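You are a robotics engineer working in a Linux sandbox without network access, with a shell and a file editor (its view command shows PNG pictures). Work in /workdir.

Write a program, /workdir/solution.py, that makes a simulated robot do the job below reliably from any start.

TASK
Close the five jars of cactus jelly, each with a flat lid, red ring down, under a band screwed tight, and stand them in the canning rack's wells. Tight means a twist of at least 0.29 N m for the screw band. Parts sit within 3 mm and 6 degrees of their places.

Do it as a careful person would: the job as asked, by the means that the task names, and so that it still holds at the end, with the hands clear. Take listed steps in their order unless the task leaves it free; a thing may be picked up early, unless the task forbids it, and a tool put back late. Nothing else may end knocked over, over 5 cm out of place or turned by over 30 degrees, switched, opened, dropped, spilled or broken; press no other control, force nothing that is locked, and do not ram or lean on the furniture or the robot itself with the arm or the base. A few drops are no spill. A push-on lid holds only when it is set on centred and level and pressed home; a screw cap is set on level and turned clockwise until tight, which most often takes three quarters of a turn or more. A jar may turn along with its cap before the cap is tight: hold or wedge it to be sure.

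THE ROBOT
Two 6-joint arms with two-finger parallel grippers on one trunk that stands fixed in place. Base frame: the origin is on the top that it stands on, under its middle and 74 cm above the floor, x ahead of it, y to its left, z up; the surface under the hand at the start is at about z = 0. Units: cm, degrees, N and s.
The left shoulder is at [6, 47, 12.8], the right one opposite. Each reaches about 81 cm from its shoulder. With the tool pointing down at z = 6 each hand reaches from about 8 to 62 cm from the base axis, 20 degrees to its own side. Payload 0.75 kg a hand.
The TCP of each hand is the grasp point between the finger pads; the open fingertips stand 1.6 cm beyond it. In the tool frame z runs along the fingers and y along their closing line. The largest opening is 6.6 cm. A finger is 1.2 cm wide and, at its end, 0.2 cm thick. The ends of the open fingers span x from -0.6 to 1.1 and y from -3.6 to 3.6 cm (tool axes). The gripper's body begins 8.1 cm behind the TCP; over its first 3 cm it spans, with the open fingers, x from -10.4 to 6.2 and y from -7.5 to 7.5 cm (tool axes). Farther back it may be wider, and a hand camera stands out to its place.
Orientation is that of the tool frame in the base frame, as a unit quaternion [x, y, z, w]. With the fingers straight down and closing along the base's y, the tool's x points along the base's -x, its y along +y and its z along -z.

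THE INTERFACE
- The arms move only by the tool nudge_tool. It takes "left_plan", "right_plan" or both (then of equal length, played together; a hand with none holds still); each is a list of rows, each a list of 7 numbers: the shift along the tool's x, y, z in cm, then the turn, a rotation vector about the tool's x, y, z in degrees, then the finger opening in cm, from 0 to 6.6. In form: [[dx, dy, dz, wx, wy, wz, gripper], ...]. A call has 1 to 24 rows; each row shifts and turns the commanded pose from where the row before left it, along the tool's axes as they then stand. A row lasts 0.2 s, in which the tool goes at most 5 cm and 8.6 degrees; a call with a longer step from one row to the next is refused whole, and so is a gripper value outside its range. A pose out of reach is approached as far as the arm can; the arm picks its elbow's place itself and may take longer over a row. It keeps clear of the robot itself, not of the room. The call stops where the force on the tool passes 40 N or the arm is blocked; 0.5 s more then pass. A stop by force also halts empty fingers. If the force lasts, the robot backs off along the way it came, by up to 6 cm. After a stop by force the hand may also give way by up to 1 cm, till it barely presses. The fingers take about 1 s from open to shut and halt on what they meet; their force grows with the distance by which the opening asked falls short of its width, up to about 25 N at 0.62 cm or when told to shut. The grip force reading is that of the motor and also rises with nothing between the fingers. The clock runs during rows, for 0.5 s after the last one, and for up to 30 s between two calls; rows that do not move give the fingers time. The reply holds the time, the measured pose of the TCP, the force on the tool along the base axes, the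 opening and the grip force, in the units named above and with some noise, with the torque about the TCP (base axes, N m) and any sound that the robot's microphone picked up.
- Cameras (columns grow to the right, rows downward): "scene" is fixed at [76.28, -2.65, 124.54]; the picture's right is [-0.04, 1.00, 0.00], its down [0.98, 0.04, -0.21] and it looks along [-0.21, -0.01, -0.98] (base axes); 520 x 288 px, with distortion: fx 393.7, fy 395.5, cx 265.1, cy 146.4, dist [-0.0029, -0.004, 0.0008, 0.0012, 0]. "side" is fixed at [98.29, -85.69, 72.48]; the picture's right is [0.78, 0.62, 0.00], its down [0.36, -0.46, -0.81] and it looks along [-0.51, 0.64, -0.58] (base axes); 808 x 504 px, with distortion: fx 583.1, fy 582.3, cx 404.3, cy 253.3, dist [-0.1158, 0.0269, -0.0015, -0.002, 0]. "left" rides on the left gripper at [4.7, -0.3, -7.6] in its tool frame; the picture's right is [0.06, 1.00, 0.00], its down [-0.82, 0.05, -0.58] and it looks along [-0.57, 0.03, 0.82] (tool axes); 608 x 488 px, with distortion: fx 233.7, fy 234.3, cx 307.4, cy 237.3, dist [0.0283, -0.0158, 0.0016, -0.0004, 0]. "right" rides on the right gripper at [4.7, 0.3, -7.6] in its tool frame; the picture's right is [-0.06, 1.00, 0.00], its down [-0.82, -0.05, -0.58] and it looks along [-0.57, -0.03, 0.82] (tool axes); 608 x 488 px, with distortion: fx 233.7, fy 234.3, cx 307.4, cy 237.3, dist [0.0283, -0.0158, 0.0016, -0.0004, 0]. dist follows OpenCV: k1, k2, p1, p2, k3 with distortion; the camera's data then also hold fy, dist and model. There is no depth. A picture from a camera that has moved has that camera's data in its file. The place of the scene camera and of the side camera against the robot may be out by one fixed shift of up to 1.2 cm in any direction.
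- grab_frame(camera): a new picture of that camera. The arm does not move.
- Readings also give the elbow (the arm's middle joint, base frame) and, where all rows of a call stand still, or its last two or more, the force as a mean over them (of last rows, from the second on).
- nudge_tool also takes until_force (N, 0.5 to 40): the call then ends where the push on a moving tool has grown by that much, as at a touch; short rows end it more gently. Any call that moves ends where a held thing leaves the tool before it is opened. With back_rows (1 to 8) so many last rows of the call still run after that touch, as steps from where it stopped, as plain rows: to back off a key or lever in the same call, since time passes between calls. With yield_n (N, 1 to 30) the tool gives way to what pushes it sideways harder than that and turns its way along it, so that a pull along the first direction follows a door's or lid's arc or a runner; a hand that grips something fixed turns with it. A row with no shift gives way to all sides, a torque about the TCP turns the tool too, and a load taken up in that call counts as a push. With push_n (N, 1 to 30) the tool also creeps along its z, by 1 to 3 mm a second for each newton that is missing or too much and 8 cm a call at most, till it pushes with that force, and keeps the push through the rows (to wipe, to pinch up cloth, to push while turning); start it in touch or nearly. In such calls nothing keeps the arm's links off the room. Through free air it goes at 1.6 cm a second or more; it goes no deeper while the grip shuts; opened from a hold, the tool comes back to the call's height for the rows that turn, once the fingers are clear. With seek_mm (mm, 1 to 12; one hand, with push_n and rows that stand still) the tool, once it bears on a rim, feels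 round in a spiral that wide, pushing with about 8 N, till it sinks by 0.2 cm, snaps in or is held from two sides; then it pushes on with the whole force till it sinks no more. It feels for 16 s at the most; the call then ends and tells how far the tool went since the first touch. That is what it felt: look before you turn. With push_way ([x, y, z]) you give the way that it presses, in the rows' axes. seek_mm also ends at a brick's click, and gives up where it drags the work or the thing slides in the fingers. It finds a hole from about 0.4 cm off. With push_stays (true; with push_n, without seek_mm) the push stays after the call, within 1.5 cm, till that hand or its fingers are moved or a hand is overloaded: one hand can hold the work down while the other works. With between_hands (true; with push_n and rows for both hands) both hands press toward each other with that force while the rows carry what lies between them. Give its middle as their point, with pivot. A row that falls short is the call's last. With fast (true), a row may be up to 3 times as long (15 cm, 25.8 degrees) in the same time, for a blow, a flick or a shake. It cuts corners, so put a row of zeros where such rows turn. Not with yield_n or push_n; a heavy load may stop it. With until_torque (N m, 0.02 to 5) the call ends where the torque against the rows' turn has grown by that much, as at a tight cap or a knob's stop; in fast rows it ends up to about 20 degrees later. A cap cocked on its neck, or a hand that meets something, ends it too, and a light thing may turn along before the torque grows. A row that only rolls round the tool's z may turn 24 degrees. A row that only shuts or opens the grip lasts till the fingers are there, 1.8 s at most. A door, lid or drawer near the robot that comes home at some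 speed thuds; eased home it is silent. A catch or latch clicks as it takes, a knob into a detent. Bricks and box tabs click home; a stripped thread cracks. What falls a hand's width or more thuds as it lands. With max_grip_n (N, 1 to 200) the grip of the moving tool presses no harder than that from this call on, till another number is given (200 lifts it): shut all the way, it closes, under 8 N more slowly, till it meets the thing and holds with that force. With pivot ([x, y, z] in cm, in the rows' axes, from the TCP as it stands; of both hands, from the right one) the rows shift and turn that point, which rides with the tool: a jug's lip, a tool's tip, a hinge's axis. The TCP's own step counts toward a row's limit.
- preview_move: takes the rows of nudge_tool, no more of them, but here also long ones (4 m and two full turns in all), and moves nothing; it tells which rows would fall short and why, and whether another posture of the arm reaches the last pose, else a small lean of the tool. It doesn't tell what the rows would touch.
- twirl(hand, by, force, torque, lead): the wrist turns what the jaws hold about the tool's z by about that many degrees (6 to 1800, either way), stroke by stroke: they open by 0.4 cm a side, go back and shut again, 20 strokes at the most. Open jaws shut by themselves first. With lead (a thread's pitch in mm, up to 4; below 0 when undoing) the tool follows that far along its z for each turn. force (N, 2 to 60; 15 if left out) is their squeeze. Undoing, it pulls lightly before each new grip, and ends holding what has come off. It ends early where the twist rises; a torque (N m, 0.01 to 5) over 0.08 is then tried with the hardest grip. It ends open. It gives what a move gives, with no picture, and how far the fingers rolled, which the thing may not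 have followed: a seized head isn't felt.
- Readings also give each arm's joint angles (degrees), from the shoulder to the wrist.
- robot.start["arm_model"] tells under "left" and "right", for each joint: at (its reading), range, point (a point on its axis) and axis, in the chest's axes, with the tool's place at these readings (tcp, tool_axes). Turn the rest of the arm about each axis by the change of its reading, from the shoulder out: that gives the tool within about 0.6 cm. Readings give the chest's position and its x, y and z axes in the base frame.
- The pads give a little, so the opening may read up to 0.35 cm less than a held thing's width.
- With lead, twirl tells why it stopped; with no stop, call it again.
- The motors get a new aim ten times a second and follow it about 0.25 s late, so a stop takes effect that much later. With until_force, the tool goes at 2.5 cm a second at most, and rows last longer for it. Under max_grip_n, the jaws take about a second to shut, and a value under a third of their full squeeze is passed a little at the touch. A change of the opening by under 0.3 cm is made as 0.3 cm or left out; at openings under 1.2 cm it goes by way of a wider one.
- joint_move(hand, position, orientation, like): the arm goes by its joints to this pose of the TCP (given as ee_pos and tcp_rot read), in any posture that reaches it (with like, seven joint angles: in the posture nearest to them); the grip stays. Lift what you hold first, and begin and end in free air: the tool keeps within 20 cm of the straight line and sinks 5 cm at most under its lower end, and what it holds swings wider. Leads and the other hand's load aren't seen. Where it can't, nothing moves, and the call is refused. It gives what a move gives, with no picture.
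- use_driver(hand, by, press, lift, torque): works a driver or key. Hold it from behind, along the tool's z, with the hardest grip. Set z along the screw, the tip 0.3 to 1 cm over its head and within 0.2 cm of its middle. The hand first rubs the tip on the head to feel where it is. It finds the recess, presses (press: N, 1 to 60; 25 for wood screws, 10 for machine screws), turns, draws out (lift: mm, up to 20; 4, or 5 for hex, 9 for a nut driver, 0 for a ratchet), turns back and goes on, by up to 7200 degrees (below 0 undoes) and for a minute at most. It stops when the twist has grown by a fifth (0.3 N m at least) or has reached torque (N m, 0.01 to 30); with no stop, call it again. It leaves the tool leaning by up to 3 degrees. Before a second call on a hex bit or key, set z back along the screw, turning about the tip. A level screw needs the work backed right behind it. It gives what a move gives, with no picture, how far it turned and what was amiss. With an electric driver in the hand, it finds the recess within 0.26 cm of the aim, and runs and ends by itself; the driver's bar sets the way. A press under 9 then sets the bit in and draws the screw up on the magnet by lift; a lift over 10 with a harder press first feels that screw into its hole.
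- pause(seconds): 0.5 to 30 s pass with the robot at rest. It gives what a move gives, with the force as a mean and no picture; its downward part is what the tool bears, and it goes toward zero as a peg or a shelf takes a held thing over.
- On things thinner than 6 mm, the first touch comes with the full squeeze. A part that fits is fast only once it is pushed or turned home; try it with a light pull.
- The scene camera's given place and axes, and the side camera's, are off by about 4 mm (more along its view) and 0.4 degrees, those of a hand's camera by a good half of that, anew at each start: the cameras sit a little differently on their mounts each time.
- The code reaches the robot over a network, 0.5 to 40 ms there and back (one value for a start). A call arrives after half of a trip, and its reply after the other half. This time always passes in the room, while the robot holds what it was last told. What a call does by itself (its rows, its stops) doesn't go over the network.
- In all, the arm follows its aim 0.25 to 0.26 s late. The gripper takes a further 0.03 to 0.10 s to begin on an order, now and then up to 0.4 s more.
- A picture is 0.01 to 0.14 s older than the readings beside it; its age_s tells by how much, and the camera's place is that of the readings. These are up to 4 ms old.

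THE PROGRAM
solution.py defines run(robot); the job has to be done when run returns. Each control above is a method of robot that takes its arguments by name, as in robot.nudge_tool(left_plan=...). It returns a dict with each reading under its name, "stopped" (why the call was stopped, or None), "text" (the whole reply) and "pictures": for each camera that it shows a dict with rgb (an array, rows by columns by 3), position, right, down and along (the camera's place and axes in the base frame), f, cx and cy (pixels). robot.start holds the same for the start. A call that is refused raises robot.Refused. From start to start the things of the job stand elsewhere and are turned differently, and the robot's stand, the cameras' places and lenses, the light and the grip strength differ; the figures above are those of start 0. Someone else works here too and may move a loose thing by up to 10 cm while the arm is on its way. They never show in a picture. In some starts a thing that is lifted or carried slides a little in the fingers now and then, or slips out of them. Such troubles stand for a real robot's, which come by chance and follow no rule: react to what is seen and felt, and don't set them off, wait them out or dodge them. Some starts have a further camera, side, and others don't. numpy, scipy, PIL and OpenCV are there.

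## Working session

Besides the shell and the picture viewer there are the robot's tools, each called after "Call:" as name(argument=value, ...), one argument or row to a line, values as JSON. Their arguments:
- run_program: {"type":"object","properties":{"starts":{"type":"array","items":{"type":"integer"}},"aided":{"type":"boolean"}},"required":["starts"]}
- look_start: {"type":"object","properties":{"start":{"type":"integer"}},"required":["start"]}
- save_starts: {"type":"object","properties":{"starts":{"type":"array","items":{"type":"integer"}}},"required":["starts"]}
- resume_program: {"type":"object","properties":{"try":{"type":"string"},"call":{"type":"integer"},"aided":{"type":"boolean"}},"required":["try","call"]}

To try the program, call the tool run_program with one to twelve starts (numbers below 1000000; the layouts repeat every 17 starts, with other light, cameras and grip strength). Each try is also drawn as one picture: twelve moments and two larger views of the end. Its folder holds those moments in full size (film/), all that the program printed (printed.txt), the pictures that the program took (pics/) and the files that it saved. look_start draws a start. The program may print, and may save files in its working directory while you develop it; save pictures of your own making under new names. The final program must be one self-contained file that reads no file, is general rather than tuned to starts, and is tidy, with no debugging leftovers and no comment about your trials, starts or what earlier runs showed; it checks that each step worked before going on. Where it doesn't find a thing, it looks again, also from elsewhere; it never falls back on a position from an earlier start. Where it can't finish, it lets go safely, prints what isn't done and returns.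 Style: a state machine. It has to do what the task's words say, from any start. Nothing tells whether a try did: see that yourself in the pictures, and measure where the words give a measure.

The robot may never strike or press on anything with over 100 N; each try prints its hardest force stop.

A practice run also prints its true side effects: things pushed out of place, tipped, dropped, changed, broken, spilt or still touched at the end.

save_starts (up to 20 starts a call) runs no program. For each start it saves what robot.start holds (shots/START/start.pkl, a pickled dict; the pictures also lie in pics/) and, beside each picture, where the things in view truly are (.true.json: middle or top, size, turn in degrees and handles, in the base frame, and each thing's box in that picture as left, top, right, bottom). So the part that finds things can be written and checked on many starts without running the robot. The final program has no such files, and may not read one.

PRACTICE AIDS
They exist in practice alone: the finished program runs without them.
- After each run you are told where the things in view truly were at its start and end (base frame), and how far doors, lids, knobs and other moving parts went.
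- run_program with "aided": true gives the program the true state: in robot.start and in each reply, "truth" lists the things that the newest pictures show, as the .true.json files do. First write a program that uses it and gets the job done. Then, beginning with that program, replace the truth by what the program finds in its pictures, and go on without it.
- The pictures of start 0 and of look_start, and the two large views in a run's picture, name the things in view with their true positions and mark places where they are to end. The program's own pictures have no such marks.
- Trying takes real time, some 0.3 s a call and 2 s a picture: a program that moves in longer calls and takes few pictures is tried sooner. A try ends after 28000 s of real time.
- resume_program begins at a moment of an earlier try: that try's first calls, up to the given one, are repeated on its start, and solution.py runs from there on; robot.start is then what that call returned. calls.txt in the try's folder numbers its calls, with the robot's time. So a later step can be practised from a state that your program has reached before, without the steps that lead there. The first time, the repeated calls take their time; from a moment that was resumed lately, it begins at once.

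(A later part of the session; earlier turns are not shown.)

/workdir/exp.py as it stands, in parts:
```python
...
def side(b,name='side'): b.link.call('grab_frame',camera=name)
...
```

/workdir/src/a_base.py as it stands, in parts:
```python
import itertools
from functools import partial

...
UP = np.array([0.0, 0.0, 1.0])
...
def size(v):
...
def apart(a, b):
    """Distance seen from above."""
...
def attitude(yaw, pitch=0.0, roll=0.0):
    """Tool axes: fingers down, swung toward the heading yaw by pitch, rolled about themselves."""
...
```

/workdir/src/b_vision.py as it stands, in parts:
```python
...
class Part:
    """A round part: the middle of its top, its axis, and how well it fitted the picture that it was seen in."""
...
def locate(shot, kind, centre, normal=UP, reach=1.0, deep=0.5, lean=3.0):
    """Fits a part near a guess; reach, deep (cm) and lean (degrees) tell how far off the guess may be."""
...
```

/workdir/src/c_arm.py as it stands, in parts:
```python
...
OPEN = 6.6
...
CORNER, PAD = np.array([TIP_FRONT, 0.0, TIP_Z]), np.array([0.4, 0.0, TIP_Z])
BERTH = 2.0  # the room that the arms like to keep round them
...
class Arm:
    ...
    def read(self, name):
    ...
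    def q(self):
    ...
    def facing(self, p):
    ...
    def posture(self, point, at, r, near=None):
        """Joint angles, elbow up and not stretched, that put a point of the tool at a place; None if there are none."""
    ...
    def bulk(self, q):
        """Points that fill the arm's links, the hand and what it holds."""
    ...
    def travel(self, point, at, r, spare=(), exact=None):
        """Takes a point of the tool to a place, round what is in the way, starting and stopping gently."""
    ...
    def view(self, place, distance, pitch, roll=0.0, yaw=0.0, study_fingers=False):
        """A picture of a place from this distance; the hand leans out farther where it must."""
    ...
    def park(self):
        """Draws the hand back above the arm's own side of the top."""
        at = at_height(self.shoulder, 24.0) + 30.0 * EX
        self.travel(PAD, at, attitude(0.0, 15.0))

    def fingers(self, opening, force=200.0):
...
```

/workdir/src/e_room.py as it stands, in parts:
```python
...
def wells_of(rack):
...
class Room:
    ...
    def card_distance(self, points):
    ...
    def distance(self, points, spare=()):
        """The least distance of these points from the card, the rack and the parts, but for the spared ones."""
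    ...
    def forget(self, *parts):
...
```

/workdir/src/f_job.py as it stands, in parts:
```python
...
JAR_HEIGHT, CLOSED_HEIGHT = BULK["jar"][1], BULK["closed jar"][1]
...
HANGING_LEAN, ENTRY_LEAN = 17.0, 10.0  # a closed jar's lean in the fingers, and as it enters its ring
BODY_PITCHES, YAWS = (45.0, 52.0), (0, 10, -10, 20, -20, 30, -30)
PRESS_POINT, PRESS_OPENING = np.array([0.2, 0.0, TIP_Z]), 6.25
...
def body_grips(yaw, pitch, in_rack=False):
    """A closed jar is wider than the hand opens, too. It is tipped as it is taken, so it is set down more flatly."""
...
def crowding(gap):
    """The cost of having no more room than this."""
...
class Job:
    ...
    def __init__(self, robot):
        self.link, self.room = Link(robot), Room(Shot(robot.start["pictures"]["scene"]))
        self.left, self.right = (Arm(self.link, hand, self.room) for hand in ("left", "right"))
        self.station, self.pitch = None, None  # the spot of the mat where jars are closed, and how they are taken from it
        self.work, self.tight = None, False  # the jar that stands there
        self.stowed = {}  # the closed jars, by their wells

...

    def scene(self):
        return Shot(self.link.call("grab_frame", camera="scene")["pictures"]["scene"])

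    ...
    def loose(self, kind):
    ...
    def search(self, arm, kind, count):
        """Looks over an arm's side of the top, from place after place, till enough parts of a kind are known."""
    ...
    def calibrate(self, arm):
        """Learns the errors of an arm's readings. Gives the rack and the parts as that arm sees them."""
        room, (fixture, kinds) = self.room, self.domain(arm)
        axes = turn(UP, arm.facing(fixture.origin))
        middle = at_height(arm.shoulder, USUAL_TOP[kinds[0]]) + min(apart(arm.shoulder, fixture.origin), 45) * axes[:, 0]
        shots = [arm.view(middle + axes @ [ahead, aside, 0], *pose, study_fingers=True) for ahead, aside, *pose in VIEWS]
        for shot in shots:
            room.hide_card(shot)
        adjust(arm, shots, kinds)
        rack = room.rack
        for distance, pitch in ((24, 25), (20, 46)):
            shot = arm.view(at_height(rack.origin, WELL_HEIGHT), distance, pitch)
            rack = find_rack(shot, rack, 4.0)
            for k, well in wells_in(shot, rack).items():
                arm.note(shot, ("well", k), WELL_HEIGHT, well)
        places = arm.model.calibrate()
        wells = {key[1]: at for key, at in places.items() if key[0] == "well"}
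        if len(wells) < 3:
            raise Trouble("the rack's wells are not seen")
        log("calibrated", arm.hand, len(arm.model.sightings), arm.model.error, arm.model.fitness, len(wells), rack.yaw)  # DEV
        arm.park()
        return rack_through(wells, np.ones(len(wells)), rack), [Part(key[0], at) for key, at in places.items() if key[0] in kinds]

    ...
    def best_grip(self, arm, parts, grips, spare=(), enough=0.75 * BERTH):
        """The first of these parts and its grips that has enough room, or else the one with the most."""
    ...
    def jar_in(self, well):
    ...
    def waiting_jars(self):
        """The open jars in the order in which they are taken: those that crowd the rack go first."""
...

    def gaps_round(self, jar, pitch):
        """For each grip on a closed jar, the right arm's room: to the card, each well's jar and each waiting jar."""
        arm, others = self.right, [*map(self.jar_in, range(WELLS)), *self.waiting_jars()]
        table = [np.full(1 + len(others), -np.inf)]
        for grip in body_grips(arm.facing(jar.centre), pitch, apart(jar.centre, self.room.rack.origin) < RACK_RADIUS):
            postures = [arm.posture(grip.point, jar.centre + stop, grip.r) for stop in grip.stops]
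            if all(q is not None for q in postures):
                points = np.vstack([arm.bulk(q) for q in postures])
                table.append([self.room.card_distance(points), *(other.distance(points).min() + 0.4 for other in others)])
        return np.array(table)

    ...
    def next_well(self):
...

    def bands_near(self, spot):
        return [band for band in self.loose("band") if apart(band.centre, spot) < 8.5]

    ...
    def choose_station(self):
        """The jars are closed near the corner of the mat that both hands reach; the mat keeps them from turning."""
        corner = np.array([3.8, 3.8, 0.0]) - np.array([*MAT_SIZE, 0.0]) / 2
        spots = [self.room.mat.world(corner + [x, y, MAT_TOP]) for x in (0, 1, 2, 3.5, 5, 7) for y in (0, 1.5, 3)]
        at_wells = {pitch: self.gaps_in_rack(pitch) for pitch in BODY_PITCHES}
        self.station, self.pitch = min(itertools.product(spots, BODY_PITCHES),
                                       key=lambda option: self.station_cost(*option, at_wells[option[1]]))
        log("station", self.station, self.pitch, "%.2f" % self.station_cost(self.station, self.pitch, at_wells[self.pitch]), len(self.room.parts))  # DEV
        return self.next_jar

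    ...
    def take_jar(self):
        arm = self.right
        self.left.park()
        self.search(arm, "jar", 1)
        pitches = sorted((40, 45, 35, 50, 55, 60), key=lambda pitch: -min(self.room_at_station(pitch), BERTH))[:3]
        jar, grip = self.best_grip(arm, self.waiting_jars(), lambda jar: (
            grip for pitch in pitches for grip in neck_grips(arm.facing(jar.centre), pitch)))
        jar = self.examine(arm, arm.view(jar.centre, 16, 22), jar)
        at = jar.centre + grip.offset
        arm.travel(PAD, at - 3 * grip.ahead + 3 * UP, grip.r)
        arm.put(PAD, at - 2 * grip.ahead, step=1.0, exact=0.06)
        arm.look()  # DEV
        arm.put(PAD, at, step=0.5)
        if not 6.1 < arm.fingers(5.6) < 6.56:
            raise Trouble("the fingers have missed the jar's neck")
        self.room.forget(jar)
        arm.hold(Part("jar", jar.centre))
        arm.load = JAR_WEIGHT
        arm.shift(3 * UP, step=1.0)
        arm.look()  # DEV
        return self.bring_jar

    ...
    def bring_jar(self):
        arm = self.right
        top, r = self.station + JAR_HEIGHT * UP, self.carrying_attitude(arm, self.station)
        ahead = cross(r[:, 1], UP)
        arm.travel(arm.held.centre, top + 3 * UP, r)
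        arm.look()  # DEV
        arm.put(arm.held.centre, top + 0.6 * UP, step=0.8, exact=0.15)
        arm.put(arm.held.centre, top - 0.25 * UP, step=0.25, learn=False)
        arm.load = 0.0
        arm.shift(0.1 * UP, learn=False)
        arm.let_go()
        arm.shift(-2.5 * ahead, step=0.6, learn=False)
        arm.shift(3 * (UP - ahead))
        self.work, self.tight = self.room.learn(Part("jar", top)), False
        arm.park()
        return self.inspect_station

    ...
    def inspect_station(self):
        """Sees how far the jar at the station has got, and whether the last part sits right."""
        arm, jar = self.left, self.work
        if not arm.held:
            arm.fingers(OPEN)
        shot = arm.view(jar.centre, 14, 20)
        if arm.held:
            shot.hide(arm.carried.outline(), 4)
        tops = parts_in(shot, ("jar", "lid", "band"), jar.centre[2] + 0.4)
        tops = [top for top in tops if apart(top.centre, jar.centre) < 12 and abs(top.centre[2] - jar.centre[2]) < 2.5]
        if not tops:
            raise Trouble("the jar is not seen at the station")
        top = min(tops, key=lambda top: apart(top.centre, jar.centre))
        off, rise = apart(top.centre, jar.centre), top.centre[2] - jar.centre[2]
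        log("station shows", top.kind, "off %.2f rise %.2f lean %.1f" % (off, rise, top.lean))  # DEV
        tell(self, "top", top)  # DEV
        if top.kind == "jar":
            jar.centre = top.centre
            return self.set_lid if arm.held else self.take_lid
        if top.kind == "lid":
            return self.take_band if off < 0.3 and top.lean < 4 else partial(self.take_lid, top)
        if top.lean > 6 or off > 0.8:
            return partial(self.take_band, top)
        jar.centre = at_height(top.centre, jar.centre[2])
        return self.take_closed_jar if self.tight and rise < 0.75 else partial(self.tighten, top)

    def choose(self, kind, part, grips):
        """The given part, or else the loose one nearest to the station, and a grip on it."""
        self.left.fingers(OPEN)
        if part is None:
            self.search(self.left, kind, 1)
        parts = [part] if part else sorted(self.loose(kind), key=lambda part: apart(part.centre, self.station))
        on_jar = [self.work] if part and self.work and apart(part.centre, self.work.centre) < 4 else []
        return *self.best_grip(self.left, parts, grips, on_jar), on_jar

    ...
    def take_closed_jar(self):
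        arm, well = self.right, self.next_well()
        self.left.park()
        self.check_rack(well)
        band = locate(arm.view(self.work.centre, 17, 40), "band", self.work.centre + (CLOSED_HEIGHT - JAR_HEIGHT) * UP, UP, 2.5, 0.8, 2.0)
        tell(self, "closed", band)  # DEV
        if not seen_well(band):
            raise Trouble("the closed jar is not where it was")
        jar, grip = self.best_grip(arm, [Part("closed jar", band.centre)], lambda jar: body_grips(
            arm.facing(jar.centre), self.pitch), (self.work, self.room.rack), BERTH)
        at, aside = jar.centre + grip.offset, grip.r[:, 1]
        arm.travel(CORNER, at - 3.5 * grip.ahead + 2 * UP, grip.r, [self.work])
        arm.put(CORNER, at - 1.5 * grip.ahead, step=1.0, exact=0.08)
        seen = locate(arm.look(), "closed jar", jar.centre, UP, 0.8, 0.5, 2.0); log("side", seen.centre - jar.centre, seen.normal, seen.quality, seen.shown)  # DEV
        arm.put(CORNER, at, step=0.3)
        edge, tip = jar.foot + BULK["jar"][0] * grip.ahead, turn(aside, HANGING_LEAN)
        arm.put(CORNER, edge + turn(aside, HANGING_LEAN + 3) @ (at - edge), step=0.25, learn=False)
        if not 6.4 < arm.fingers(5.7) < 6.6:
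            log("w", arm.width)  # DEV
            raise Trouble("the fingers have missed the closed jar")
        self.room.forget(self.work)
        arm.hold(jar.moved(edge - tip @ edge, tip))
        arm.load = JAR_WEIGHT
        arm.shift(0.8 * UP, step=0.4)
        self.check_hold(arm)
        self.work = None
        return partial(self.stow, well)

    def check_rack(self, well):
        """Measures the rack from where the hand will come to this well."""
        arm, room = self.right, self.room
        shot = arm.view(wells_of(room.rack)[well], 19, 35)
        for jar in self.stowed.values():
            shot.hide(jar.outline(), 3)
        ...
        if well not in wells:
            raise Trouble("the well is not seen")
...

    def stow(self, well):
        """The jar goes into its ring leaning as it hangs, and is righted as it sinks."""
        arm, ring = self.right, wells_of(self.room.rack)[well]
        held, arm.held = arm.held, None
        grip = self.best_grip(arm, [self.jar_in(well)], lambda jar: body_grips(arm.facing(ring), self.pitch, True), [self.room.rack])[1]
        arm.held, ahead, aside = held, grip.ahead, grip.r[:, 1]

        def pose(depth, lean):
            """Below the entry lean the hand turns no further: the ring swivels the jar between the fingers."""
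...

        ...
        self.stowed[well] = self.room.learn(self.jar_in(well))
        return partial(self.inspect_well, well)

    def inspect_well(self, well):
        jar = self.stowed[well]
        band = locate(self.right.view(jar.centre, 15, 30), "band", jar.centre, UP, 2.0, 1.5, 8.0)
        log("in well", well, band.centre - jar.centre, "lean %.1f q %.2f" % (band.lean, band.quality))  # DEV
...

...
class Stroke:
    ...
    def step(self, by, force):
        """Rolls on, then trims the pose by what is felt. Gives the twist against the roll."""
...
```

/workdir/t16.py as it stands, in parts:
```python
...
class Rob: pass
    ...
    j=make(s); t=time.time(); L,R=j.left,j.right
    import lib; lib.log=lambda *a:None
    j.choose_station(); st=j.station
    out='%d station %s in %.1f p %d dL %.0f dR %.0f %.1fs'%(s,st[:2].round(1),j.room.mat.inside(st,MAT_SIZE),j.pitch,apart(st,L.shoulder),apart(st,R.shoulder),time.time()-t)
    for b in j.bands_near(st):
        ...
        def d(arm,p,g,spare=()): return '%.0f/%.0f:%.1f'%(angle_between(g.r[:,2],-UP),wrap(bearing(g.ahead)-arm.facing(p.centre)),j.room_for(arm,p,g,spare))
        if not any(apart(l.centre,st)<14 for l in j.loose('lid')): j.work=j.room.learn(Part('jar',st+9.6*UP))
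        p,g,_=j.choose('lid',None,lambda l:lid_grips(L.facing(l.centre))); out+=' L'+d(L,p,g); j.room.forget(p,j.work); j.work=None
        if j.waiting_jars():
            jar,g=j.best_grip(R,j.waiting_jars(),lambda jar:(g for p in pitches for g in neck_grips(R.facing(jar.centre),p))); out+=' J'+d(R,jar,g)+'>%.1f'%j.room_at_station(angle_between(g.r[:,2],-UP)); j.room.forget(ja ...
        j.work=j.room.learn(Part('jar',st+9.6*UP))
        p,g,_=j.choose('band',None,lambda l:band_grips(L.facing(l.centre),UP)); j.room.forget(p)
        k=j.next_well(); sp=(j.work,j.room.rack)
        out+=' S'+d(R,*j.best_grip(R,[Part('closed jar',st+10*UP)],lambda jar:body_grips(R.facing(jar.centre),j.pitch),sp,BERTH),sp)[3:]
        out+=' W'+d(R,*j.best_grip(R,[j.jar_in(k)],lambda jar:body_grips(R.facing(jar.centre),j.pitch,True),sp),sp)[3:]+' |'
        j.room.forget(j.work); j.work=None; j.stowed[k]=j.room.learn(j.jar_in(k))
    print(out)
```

```bash
cd /workdir && python3 - <<'EOF'
s=open('src/f_job.py').read()
def rep(a,b,new):
    global s
    i=s.index(a); j=s.index(b,i); s=s[:i]+new+s[j:]
s=s.replace("BODY_PITCHES, YAWS = (45.0, 52.0),","BODY_PITCHES, YAWS = (46.0, 55.0),")
s=s.replace('''        self.station, self.pitch = None, None  # the spot of the mat where jars are closed, and how they are taken from it
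''','''        self.station = None  # the spot of the mat where the jars are closed
''')
rep('    def gaps_round(','    def bands_near(','''    def gaps_round(self, jar):
        """By arm and pitch, the room in each grip on a closed jar: to the card, each well's jar and each waiting jar."""
        others, tables = [*map(self.jar_in, range(WELLS)), *self.waiting_jars()], {}
        for arm, pitch in itertools.product((self.left, self.right), BODY_PITCHES):
            table = [np.full(1 + len(others), -np.inf)]
            for grip in body_grips(arm.facing(jar.centre), pitch, apart(jar.centre, self.room.rack.origin) < RACK_RADIUS):
                postures = [arm.posture(grip.point, jar.centre + stop, grip.r) for stop in grip.stops]
                if all(q is not None for q in postures):
                    points = np.vstack([arm.bulk(q) for q in postures])
                    gaps = [self.room.card_distance(points), *(other.distance(points).min() + 0.4 for other in others)]
                    table.append(np.minimum(gaps, 0.12 * (min(q[2] for q in postures) - 22)))
            tables[arm, pitch] = np.array(table)
        return tables

    def best_order(self, spot, at_wells):
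        """The least crowded way to fill the free wells from a spot: its cost, and the first well, arm and pitch."""
        at_spot, options = self.gaps_round(Part("closed jar", spot + CLOSED_HEIGHT * UP)), []
        waiting = 1 + WELLS + np.arange(len(self.waiting_jars()))[0 if self.work else 1:]

        @cache
        def cheapest(well, filled):
            standing = [0, *(1 + k for k in (*self.stowed, *filled)), *waiting[len(filled):]]
            costs = {way: sum(crowding(tables[way][:, standing].min(1).max()) for tables in (at_spot, at_wells[well])) for way in at_spot}
            way = min(costs, key=costs.get)
            return costs[way], well, *way

        for order in itertools.permutations(set(range(WELLS)) - set(self.stowed)):
            steps = [cheapest(well, frozenset(order[:n])) for n, well in enumerate(order)]
            options.append((sum(step[0] for step in steps), *steps[0][1:]))
        return min(options, key=lambda option: option[0])

    def gaps_in_rack(self):
        return {well: self.gaps_round(self.jar_in(well)) for well in range(WELLS) if well not in self.stowed}

    def station_cost(self, spot, at_wells):
        if self.left.posture(PAD, spot + 17 * UP, attitude(self.left.facing(spot))) is None:
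            return np.inf
        lids = sorted(apart(lid.centre, spot) for lid in self.loose("lid")) + [np.inf] * 2
        return self.best_order(spot, at_wells)[0] + crowding(2 * (lids[0] - 6.5)) + crowding(lids[1] - 10.5) + 0.1 * len(self.bands_near(spot))

''')
rep('        at_wells = {pitch: self.gaps_in_rack','        return self.next_jar','''        self.station = min(spots, key=partial(self.station_cost, at_wells=self.gaps_in_rack()))
        log("station", self.station, len(self.room.parts))  # DEV
''')
s=s.replace("for x in (0, 1, 2, 3.5, 5, 7) for y in (0, 1.5, 3)]","for x in (0, 1.5, 3.5, 6) for y in (0, 2)]")
s=s.replace('''        arm, well = self.right, self.next_well()
        self.left.park()
        self.check_rack(well)
''','''        cost, well, arm, pitch = self.best_order(self.work.foot, self.gaps_in_rack())
        log("plan", "%.2f" % cost, well, arm.hand, pitch)  # DEV
        self.make_way_for(arm)
        self.check_rack(arm, well)
''')
s=s.replace("arm.facing(jar.centre), self.pitch), (self.work","arm.facing(jar.centre), pitch), (self.work")
s=s.replace("partial(self.stow, well)","partial(self.stow, arm, well, pitch)")
s=s.replace('''    def check_rack(self, well):
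        """Measures the rack from where the hand will come to this well."""
        arm, room = self.right, self.room
''','''    def check_rack(self, arm, well):
        """Measures the rack from where the hand will come to this well."""
        room = self.room
''')
s=s.replace("def stow(self, well):","def stow(self, arm, well, pitch):").replace("arm, ring = self.right, wells_of(self.room.rack)[well]","ring = wells_of(self.room.rack)[well]")
s=s.replace("body_grips(arm.facing(ring), self.pitch, True)","body_grips(arm.facing(ring), pitch, True)")
s=s.replace("partial(self.inspect_well, well)","partial(self.inspect_well, arm, well)").replace("def inspect_well(self, well)","def inspect_well(self, arm, well)").replace("locate(self.right.view(jar.centre, 15, 30)","locate(arm.view(jar.centre, 15, 30)")
s=s.replace('''        arm = self.right
        self.left.park()
        self.search(arm, "jar", 1)''','''        arm = self.make_way_for(self.right)
        self.search(arm, "jar", 1)''')
s=s.replace('''        arm.park()
        return self.inspect_station''','''        return self.inspect_station''')
s=s.replace("arm, jar = self.left, self.work\n","arm, jar = self.make_way_for(self.left), self.work\n")
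s=s.replace("        self.left.fingers(OPEN)\n        if part is None","        self.make_way_for(self.left).fingers(OPEN)\n        if part is None")
s=s.replace('''    def scene(self):''','''    def make_way_for(self, arm):
        """One arm works at a time; the other waits on its own side."""
        (self.left if arm is self.right else self.right).park()
        return arm

    def scene(self):''')
open('src/f_job.py','w').write(s)
s=open('src/a_base.py').read()
s=s.replace("from functools import partial","from functools import cache, partial")
open('src/a_base.py','w').write(s)
s=open('src/c_arm.py').read()
s=s.replace('''        self.travel(PAD, at, attitude(0.0, 15.0))''','''        if size(self.pose[0] - at) > 5:
            self.travel(PAD, at, attitude(0.0, 15.0))''')
open('src/c_arm.py','w').write(s)
s=open('t16.py').read()
s=s.replace("in %.1f p %d dL","in %.1f dL").replace("j.pitch,apart","apart")
i=s.index("        k=j.next_well()"); k=s.index("        j.room.forget(j.work); j.work=None; j.stowed")
s=s[:i]+'''        c,k,A,pitch=j.best_order(st,j.gaps_in_rack()); sp=(j.work,j.room.rack)
        out+=' %s'%A.hand[0].upper()+d(A,*j.best_grip(A,[Part('closed jar',st+10*UP)],lambda jar:body_grips(A.facing(jar.centre),pitch),sp,BERTH),sp)
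        out+=' W'+d(A,*j.best_grip(A,[j.jar_in(k)],lambda jar:body_grips(A.facing(jar.centre),pitch,True),sp),sp)[3:]+'@%.0f |'%apart(j.jar_in(k).centre,A.shoulder)
'''+s[k:]
s=s.replace("out+=' L'+d(L,p,g); ","")
s=s.replace("out+=' J'+d(R,jar,g)+'>%.1f'","out+=' J'+'%.1f'")
open('t16.py','w').write(s)
s=open('t16.py').read()
open('t16.py','w').write(s.replace("lib.log=lambda *a:None","lib.log=lambda *a:None; L.park=R.park=lambda:None"))
EOF
python3 t16.py 2>&1 | tail -40
```

```text
0 station [37.2 16.4] in 3.8 dL 44 dR 71 2.9s aside 10.4
    J2.5 L55/0:2.5 W0:7.8@72 | J2.5 L46/0:3.5 W0:3.7@65 | J2.5 R55/10:2.9 W0:4.9@51 | J2.5 L46/0:3.5 W0:3.6@60 | L46/0:3.5 W0:2.6@57 |
1 station [39.5 10.4] in 3.8 dL 50 dR 66 2.9s aside 9.8
    J2.3 R55/-10:1.5 W0:5.7@61 | J2.3 R55/-10:1.5 W0:5.3@51 | J2.3 L55/0:5.4 W0:3.7@73 | J2.3 L46/0:5.6 W0:5.4@68 | J2.3 L46/0:5.6 W0:2.5@65 |
2 station [43.7 10.4] in 3.8 dL 53 dR 69 2.7s aside 8.8
    J4.9 R55/0:3.4 W0:10.3@71 | J4.9 R55/0:3.4 W0:2.9@66 | J4.9 R55/0:3.4 W0:5.6@56 | J4.9 L46/0:2.8 W0:2.8@70 | J4.9 L46/0:2.8 W0:2.5@67 |
3 station [37.  15.9] in 3.8 dL 44 dR 70 3.0s aside 9.8
    J2.4 L55/0:2.1 W0:5.5@70 | J2.4 R55/20:2.3 W0:3.1@66 | J2.4 L55/0:2.1 W0:2.6@74 | J2.4 L46/0:3.1 W0:6.1@64 | J2.4 L46/0:3.1 W0:2.4@61 |
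4 station [40.  10.3] in 3.8 dL 50 dR 67 2.7s aside 11.1
    J2.3 L46/-20:2.5 W0:7.0@71 | J2.3 R55/20:1.7 W0:3.2@59 | J2.3 R55/20:1.7 W0:2.2@50 | J2.3 L46/-20:2.5 W-20:2.8@65 | L46/-20:2.5 W0:2.5@62 |
5 station [40.8 11.7] in 3.8 dL 50 dR 68 3.0s aside 9.7
    J2.0 L55/0:5.6 W0:9.6@73 | J2.0 R55/0:1.0 W0:3.2@58 | J2.0 L55/0:5.6 W0:2.6@77 | J2.0 L46/0:5.9 W0:2.7@67 | J2.0 L46/0:5.9 W0:2.3@65 |
6 station [38.5 12. ] in 3.8 dL 48 dR 67 3.1s aside 10.7
    J2.0 L55/0:3.7 W0:6.0@72 | J2.0 R55/20:2.3 W0:3.2@62 | J2.0 L55/0:3.7 W0:2.6@76 | J2.0 L46/0:4.1 W0:5.9@66 | J2.0 L46/0:4.1 W0:2.2@63 |
7 station [40.8 10.7] in 3.8 dL 50 dR 67 3.1s aside 10.6
    J2.8 L55/-10:2.1 W0:7.7@74 | J2.8 R55/20:2.3 W0:3.3@58 | J2.8 R55/20:2.3 W0:2.6@49 | J2.8 L46/0:2.0 W0:2.2@67 | L46/0:2.0 W0:1.9@65 |
8 station [40.4 10.3] in 3.8 dL 50 dR 67 2.9s aside 9.7
    J2.2 R55/20:1.9 W0:3.9@64 | J2.2 R55/20:1.9 W0:3.3@54 | J2.2 L55/0:5.2 W0:3.4@76 | J2.2 L55/0:5.2 W0:6.1@69 | J2.2 L46/0:5.6 W0:1.7@67 |
9 station [37.4 19.7] in 5.8 dL 42 dR 74 2.9s aside 11.3
    J0.5 L55/0:4.2 W0:8.3@72 | J2.0 L46/0:4.6 W0:2.5@69 | J2.0 L46/0:4.6 W0:2.1@59 | J2.0 L46/0:4.6 W0:2.9@64 | J2.0 L46/0:4.6 W0:2.6@56 |
10 station [38.9 12. ] in 3.8 dL 48 dR 68 3.0s aside 11.0
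    J2.1 L55/0:7.3 W0:6.1@76 | J2.1 R55/10:1.6 W0:3.1@63 | J2.1 R55/10:1.6 W0:4.6@54 | J2.1 L55/0:7.3 W0:6.2@69 | J2.1 L46/0:7.5 W0:1.9@67 |
11 station [43.   8.7] in 3.8 dL 53 dR 67 2.7s aside 11.1
    J2.6 R55/20:2.5 W0:8.8@68 | J2.6 R55/20:2.5 W0:3.1@62 | J2.6 R55/20:2.5 W0:5.2@53 | J2.6 L55/-30:4.7 W-30:3.8@70 | L46/0:2.7 W0:1.9@68 |
12 station [44.1  9.8] in 3.8 dL 53 dR 68 2.7s aside 8.2
    J5.8 R55/0:4.0 W0:10.3@67 | J5.8 R55/0:4.0 W0:3.2@61 | J5.8 R55/0:4.0 W0:5.1@52 | J5.8 L46/0:2.1 W0:1.8@67 | J4.8 L46/0:2.1 W0:2.2@64 |
13 station [40.5  9.3] in 3.8 dL 51 dR 66 2.7s aside 11.0
    J2.2 R55/0:2.6 W0:4.8@72 | J3.3 R55/0:2.6 W0:3.0@66 | J3.3 R55/0:2.6 W0:5.4@57 | J3.3 L55/0:3.1 W0:6.1@71 | J3.3 L46/0:3.6 W0:1.8@69 |
14 station [41.9  8.9] in 3.8 dL 52 dR 66 2.3s aside 12.5
    J2.2 R55/0:2.2 W0:4.7@62 | J2.2 R55/0:2.2 W0:3.4@53 | J2.2 L55/0:6.1 W0:3.6@74 | J2.2 L46/0:6.3 W0:4.7@68 | J2.2 L46/0:6.3 W0:2.3@65 |
15 station [40.3 13.6] in 3.8 dL 48 dR 70 2.6s aside 11.4
    J3.2 R55/0:2.7 W0:8.2@62 | J3.2 R55/0:2.7 W0:4.1@52 | J3.2 L46/0:3.2 W0:2.0@62 | L55/-10:2.4 W0:2.8@67 | L46/0:3.2 W0:2.5@59 |
16 station [42.2  8.5] in 3.8 dL 53 dR 66 2.7s aside 11.3
    J4.4 R55/0:3.3 W0:5.7@59 | J4.4 L55/-10:2.0 W0:3.9@72 | J4.4 R55/0:3.3 W0:5.4@49 | J4.4 L46/0:3.1 W0:2.6@68 | J4.4 L46/0:3.1 W0:2.7@64 |
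```

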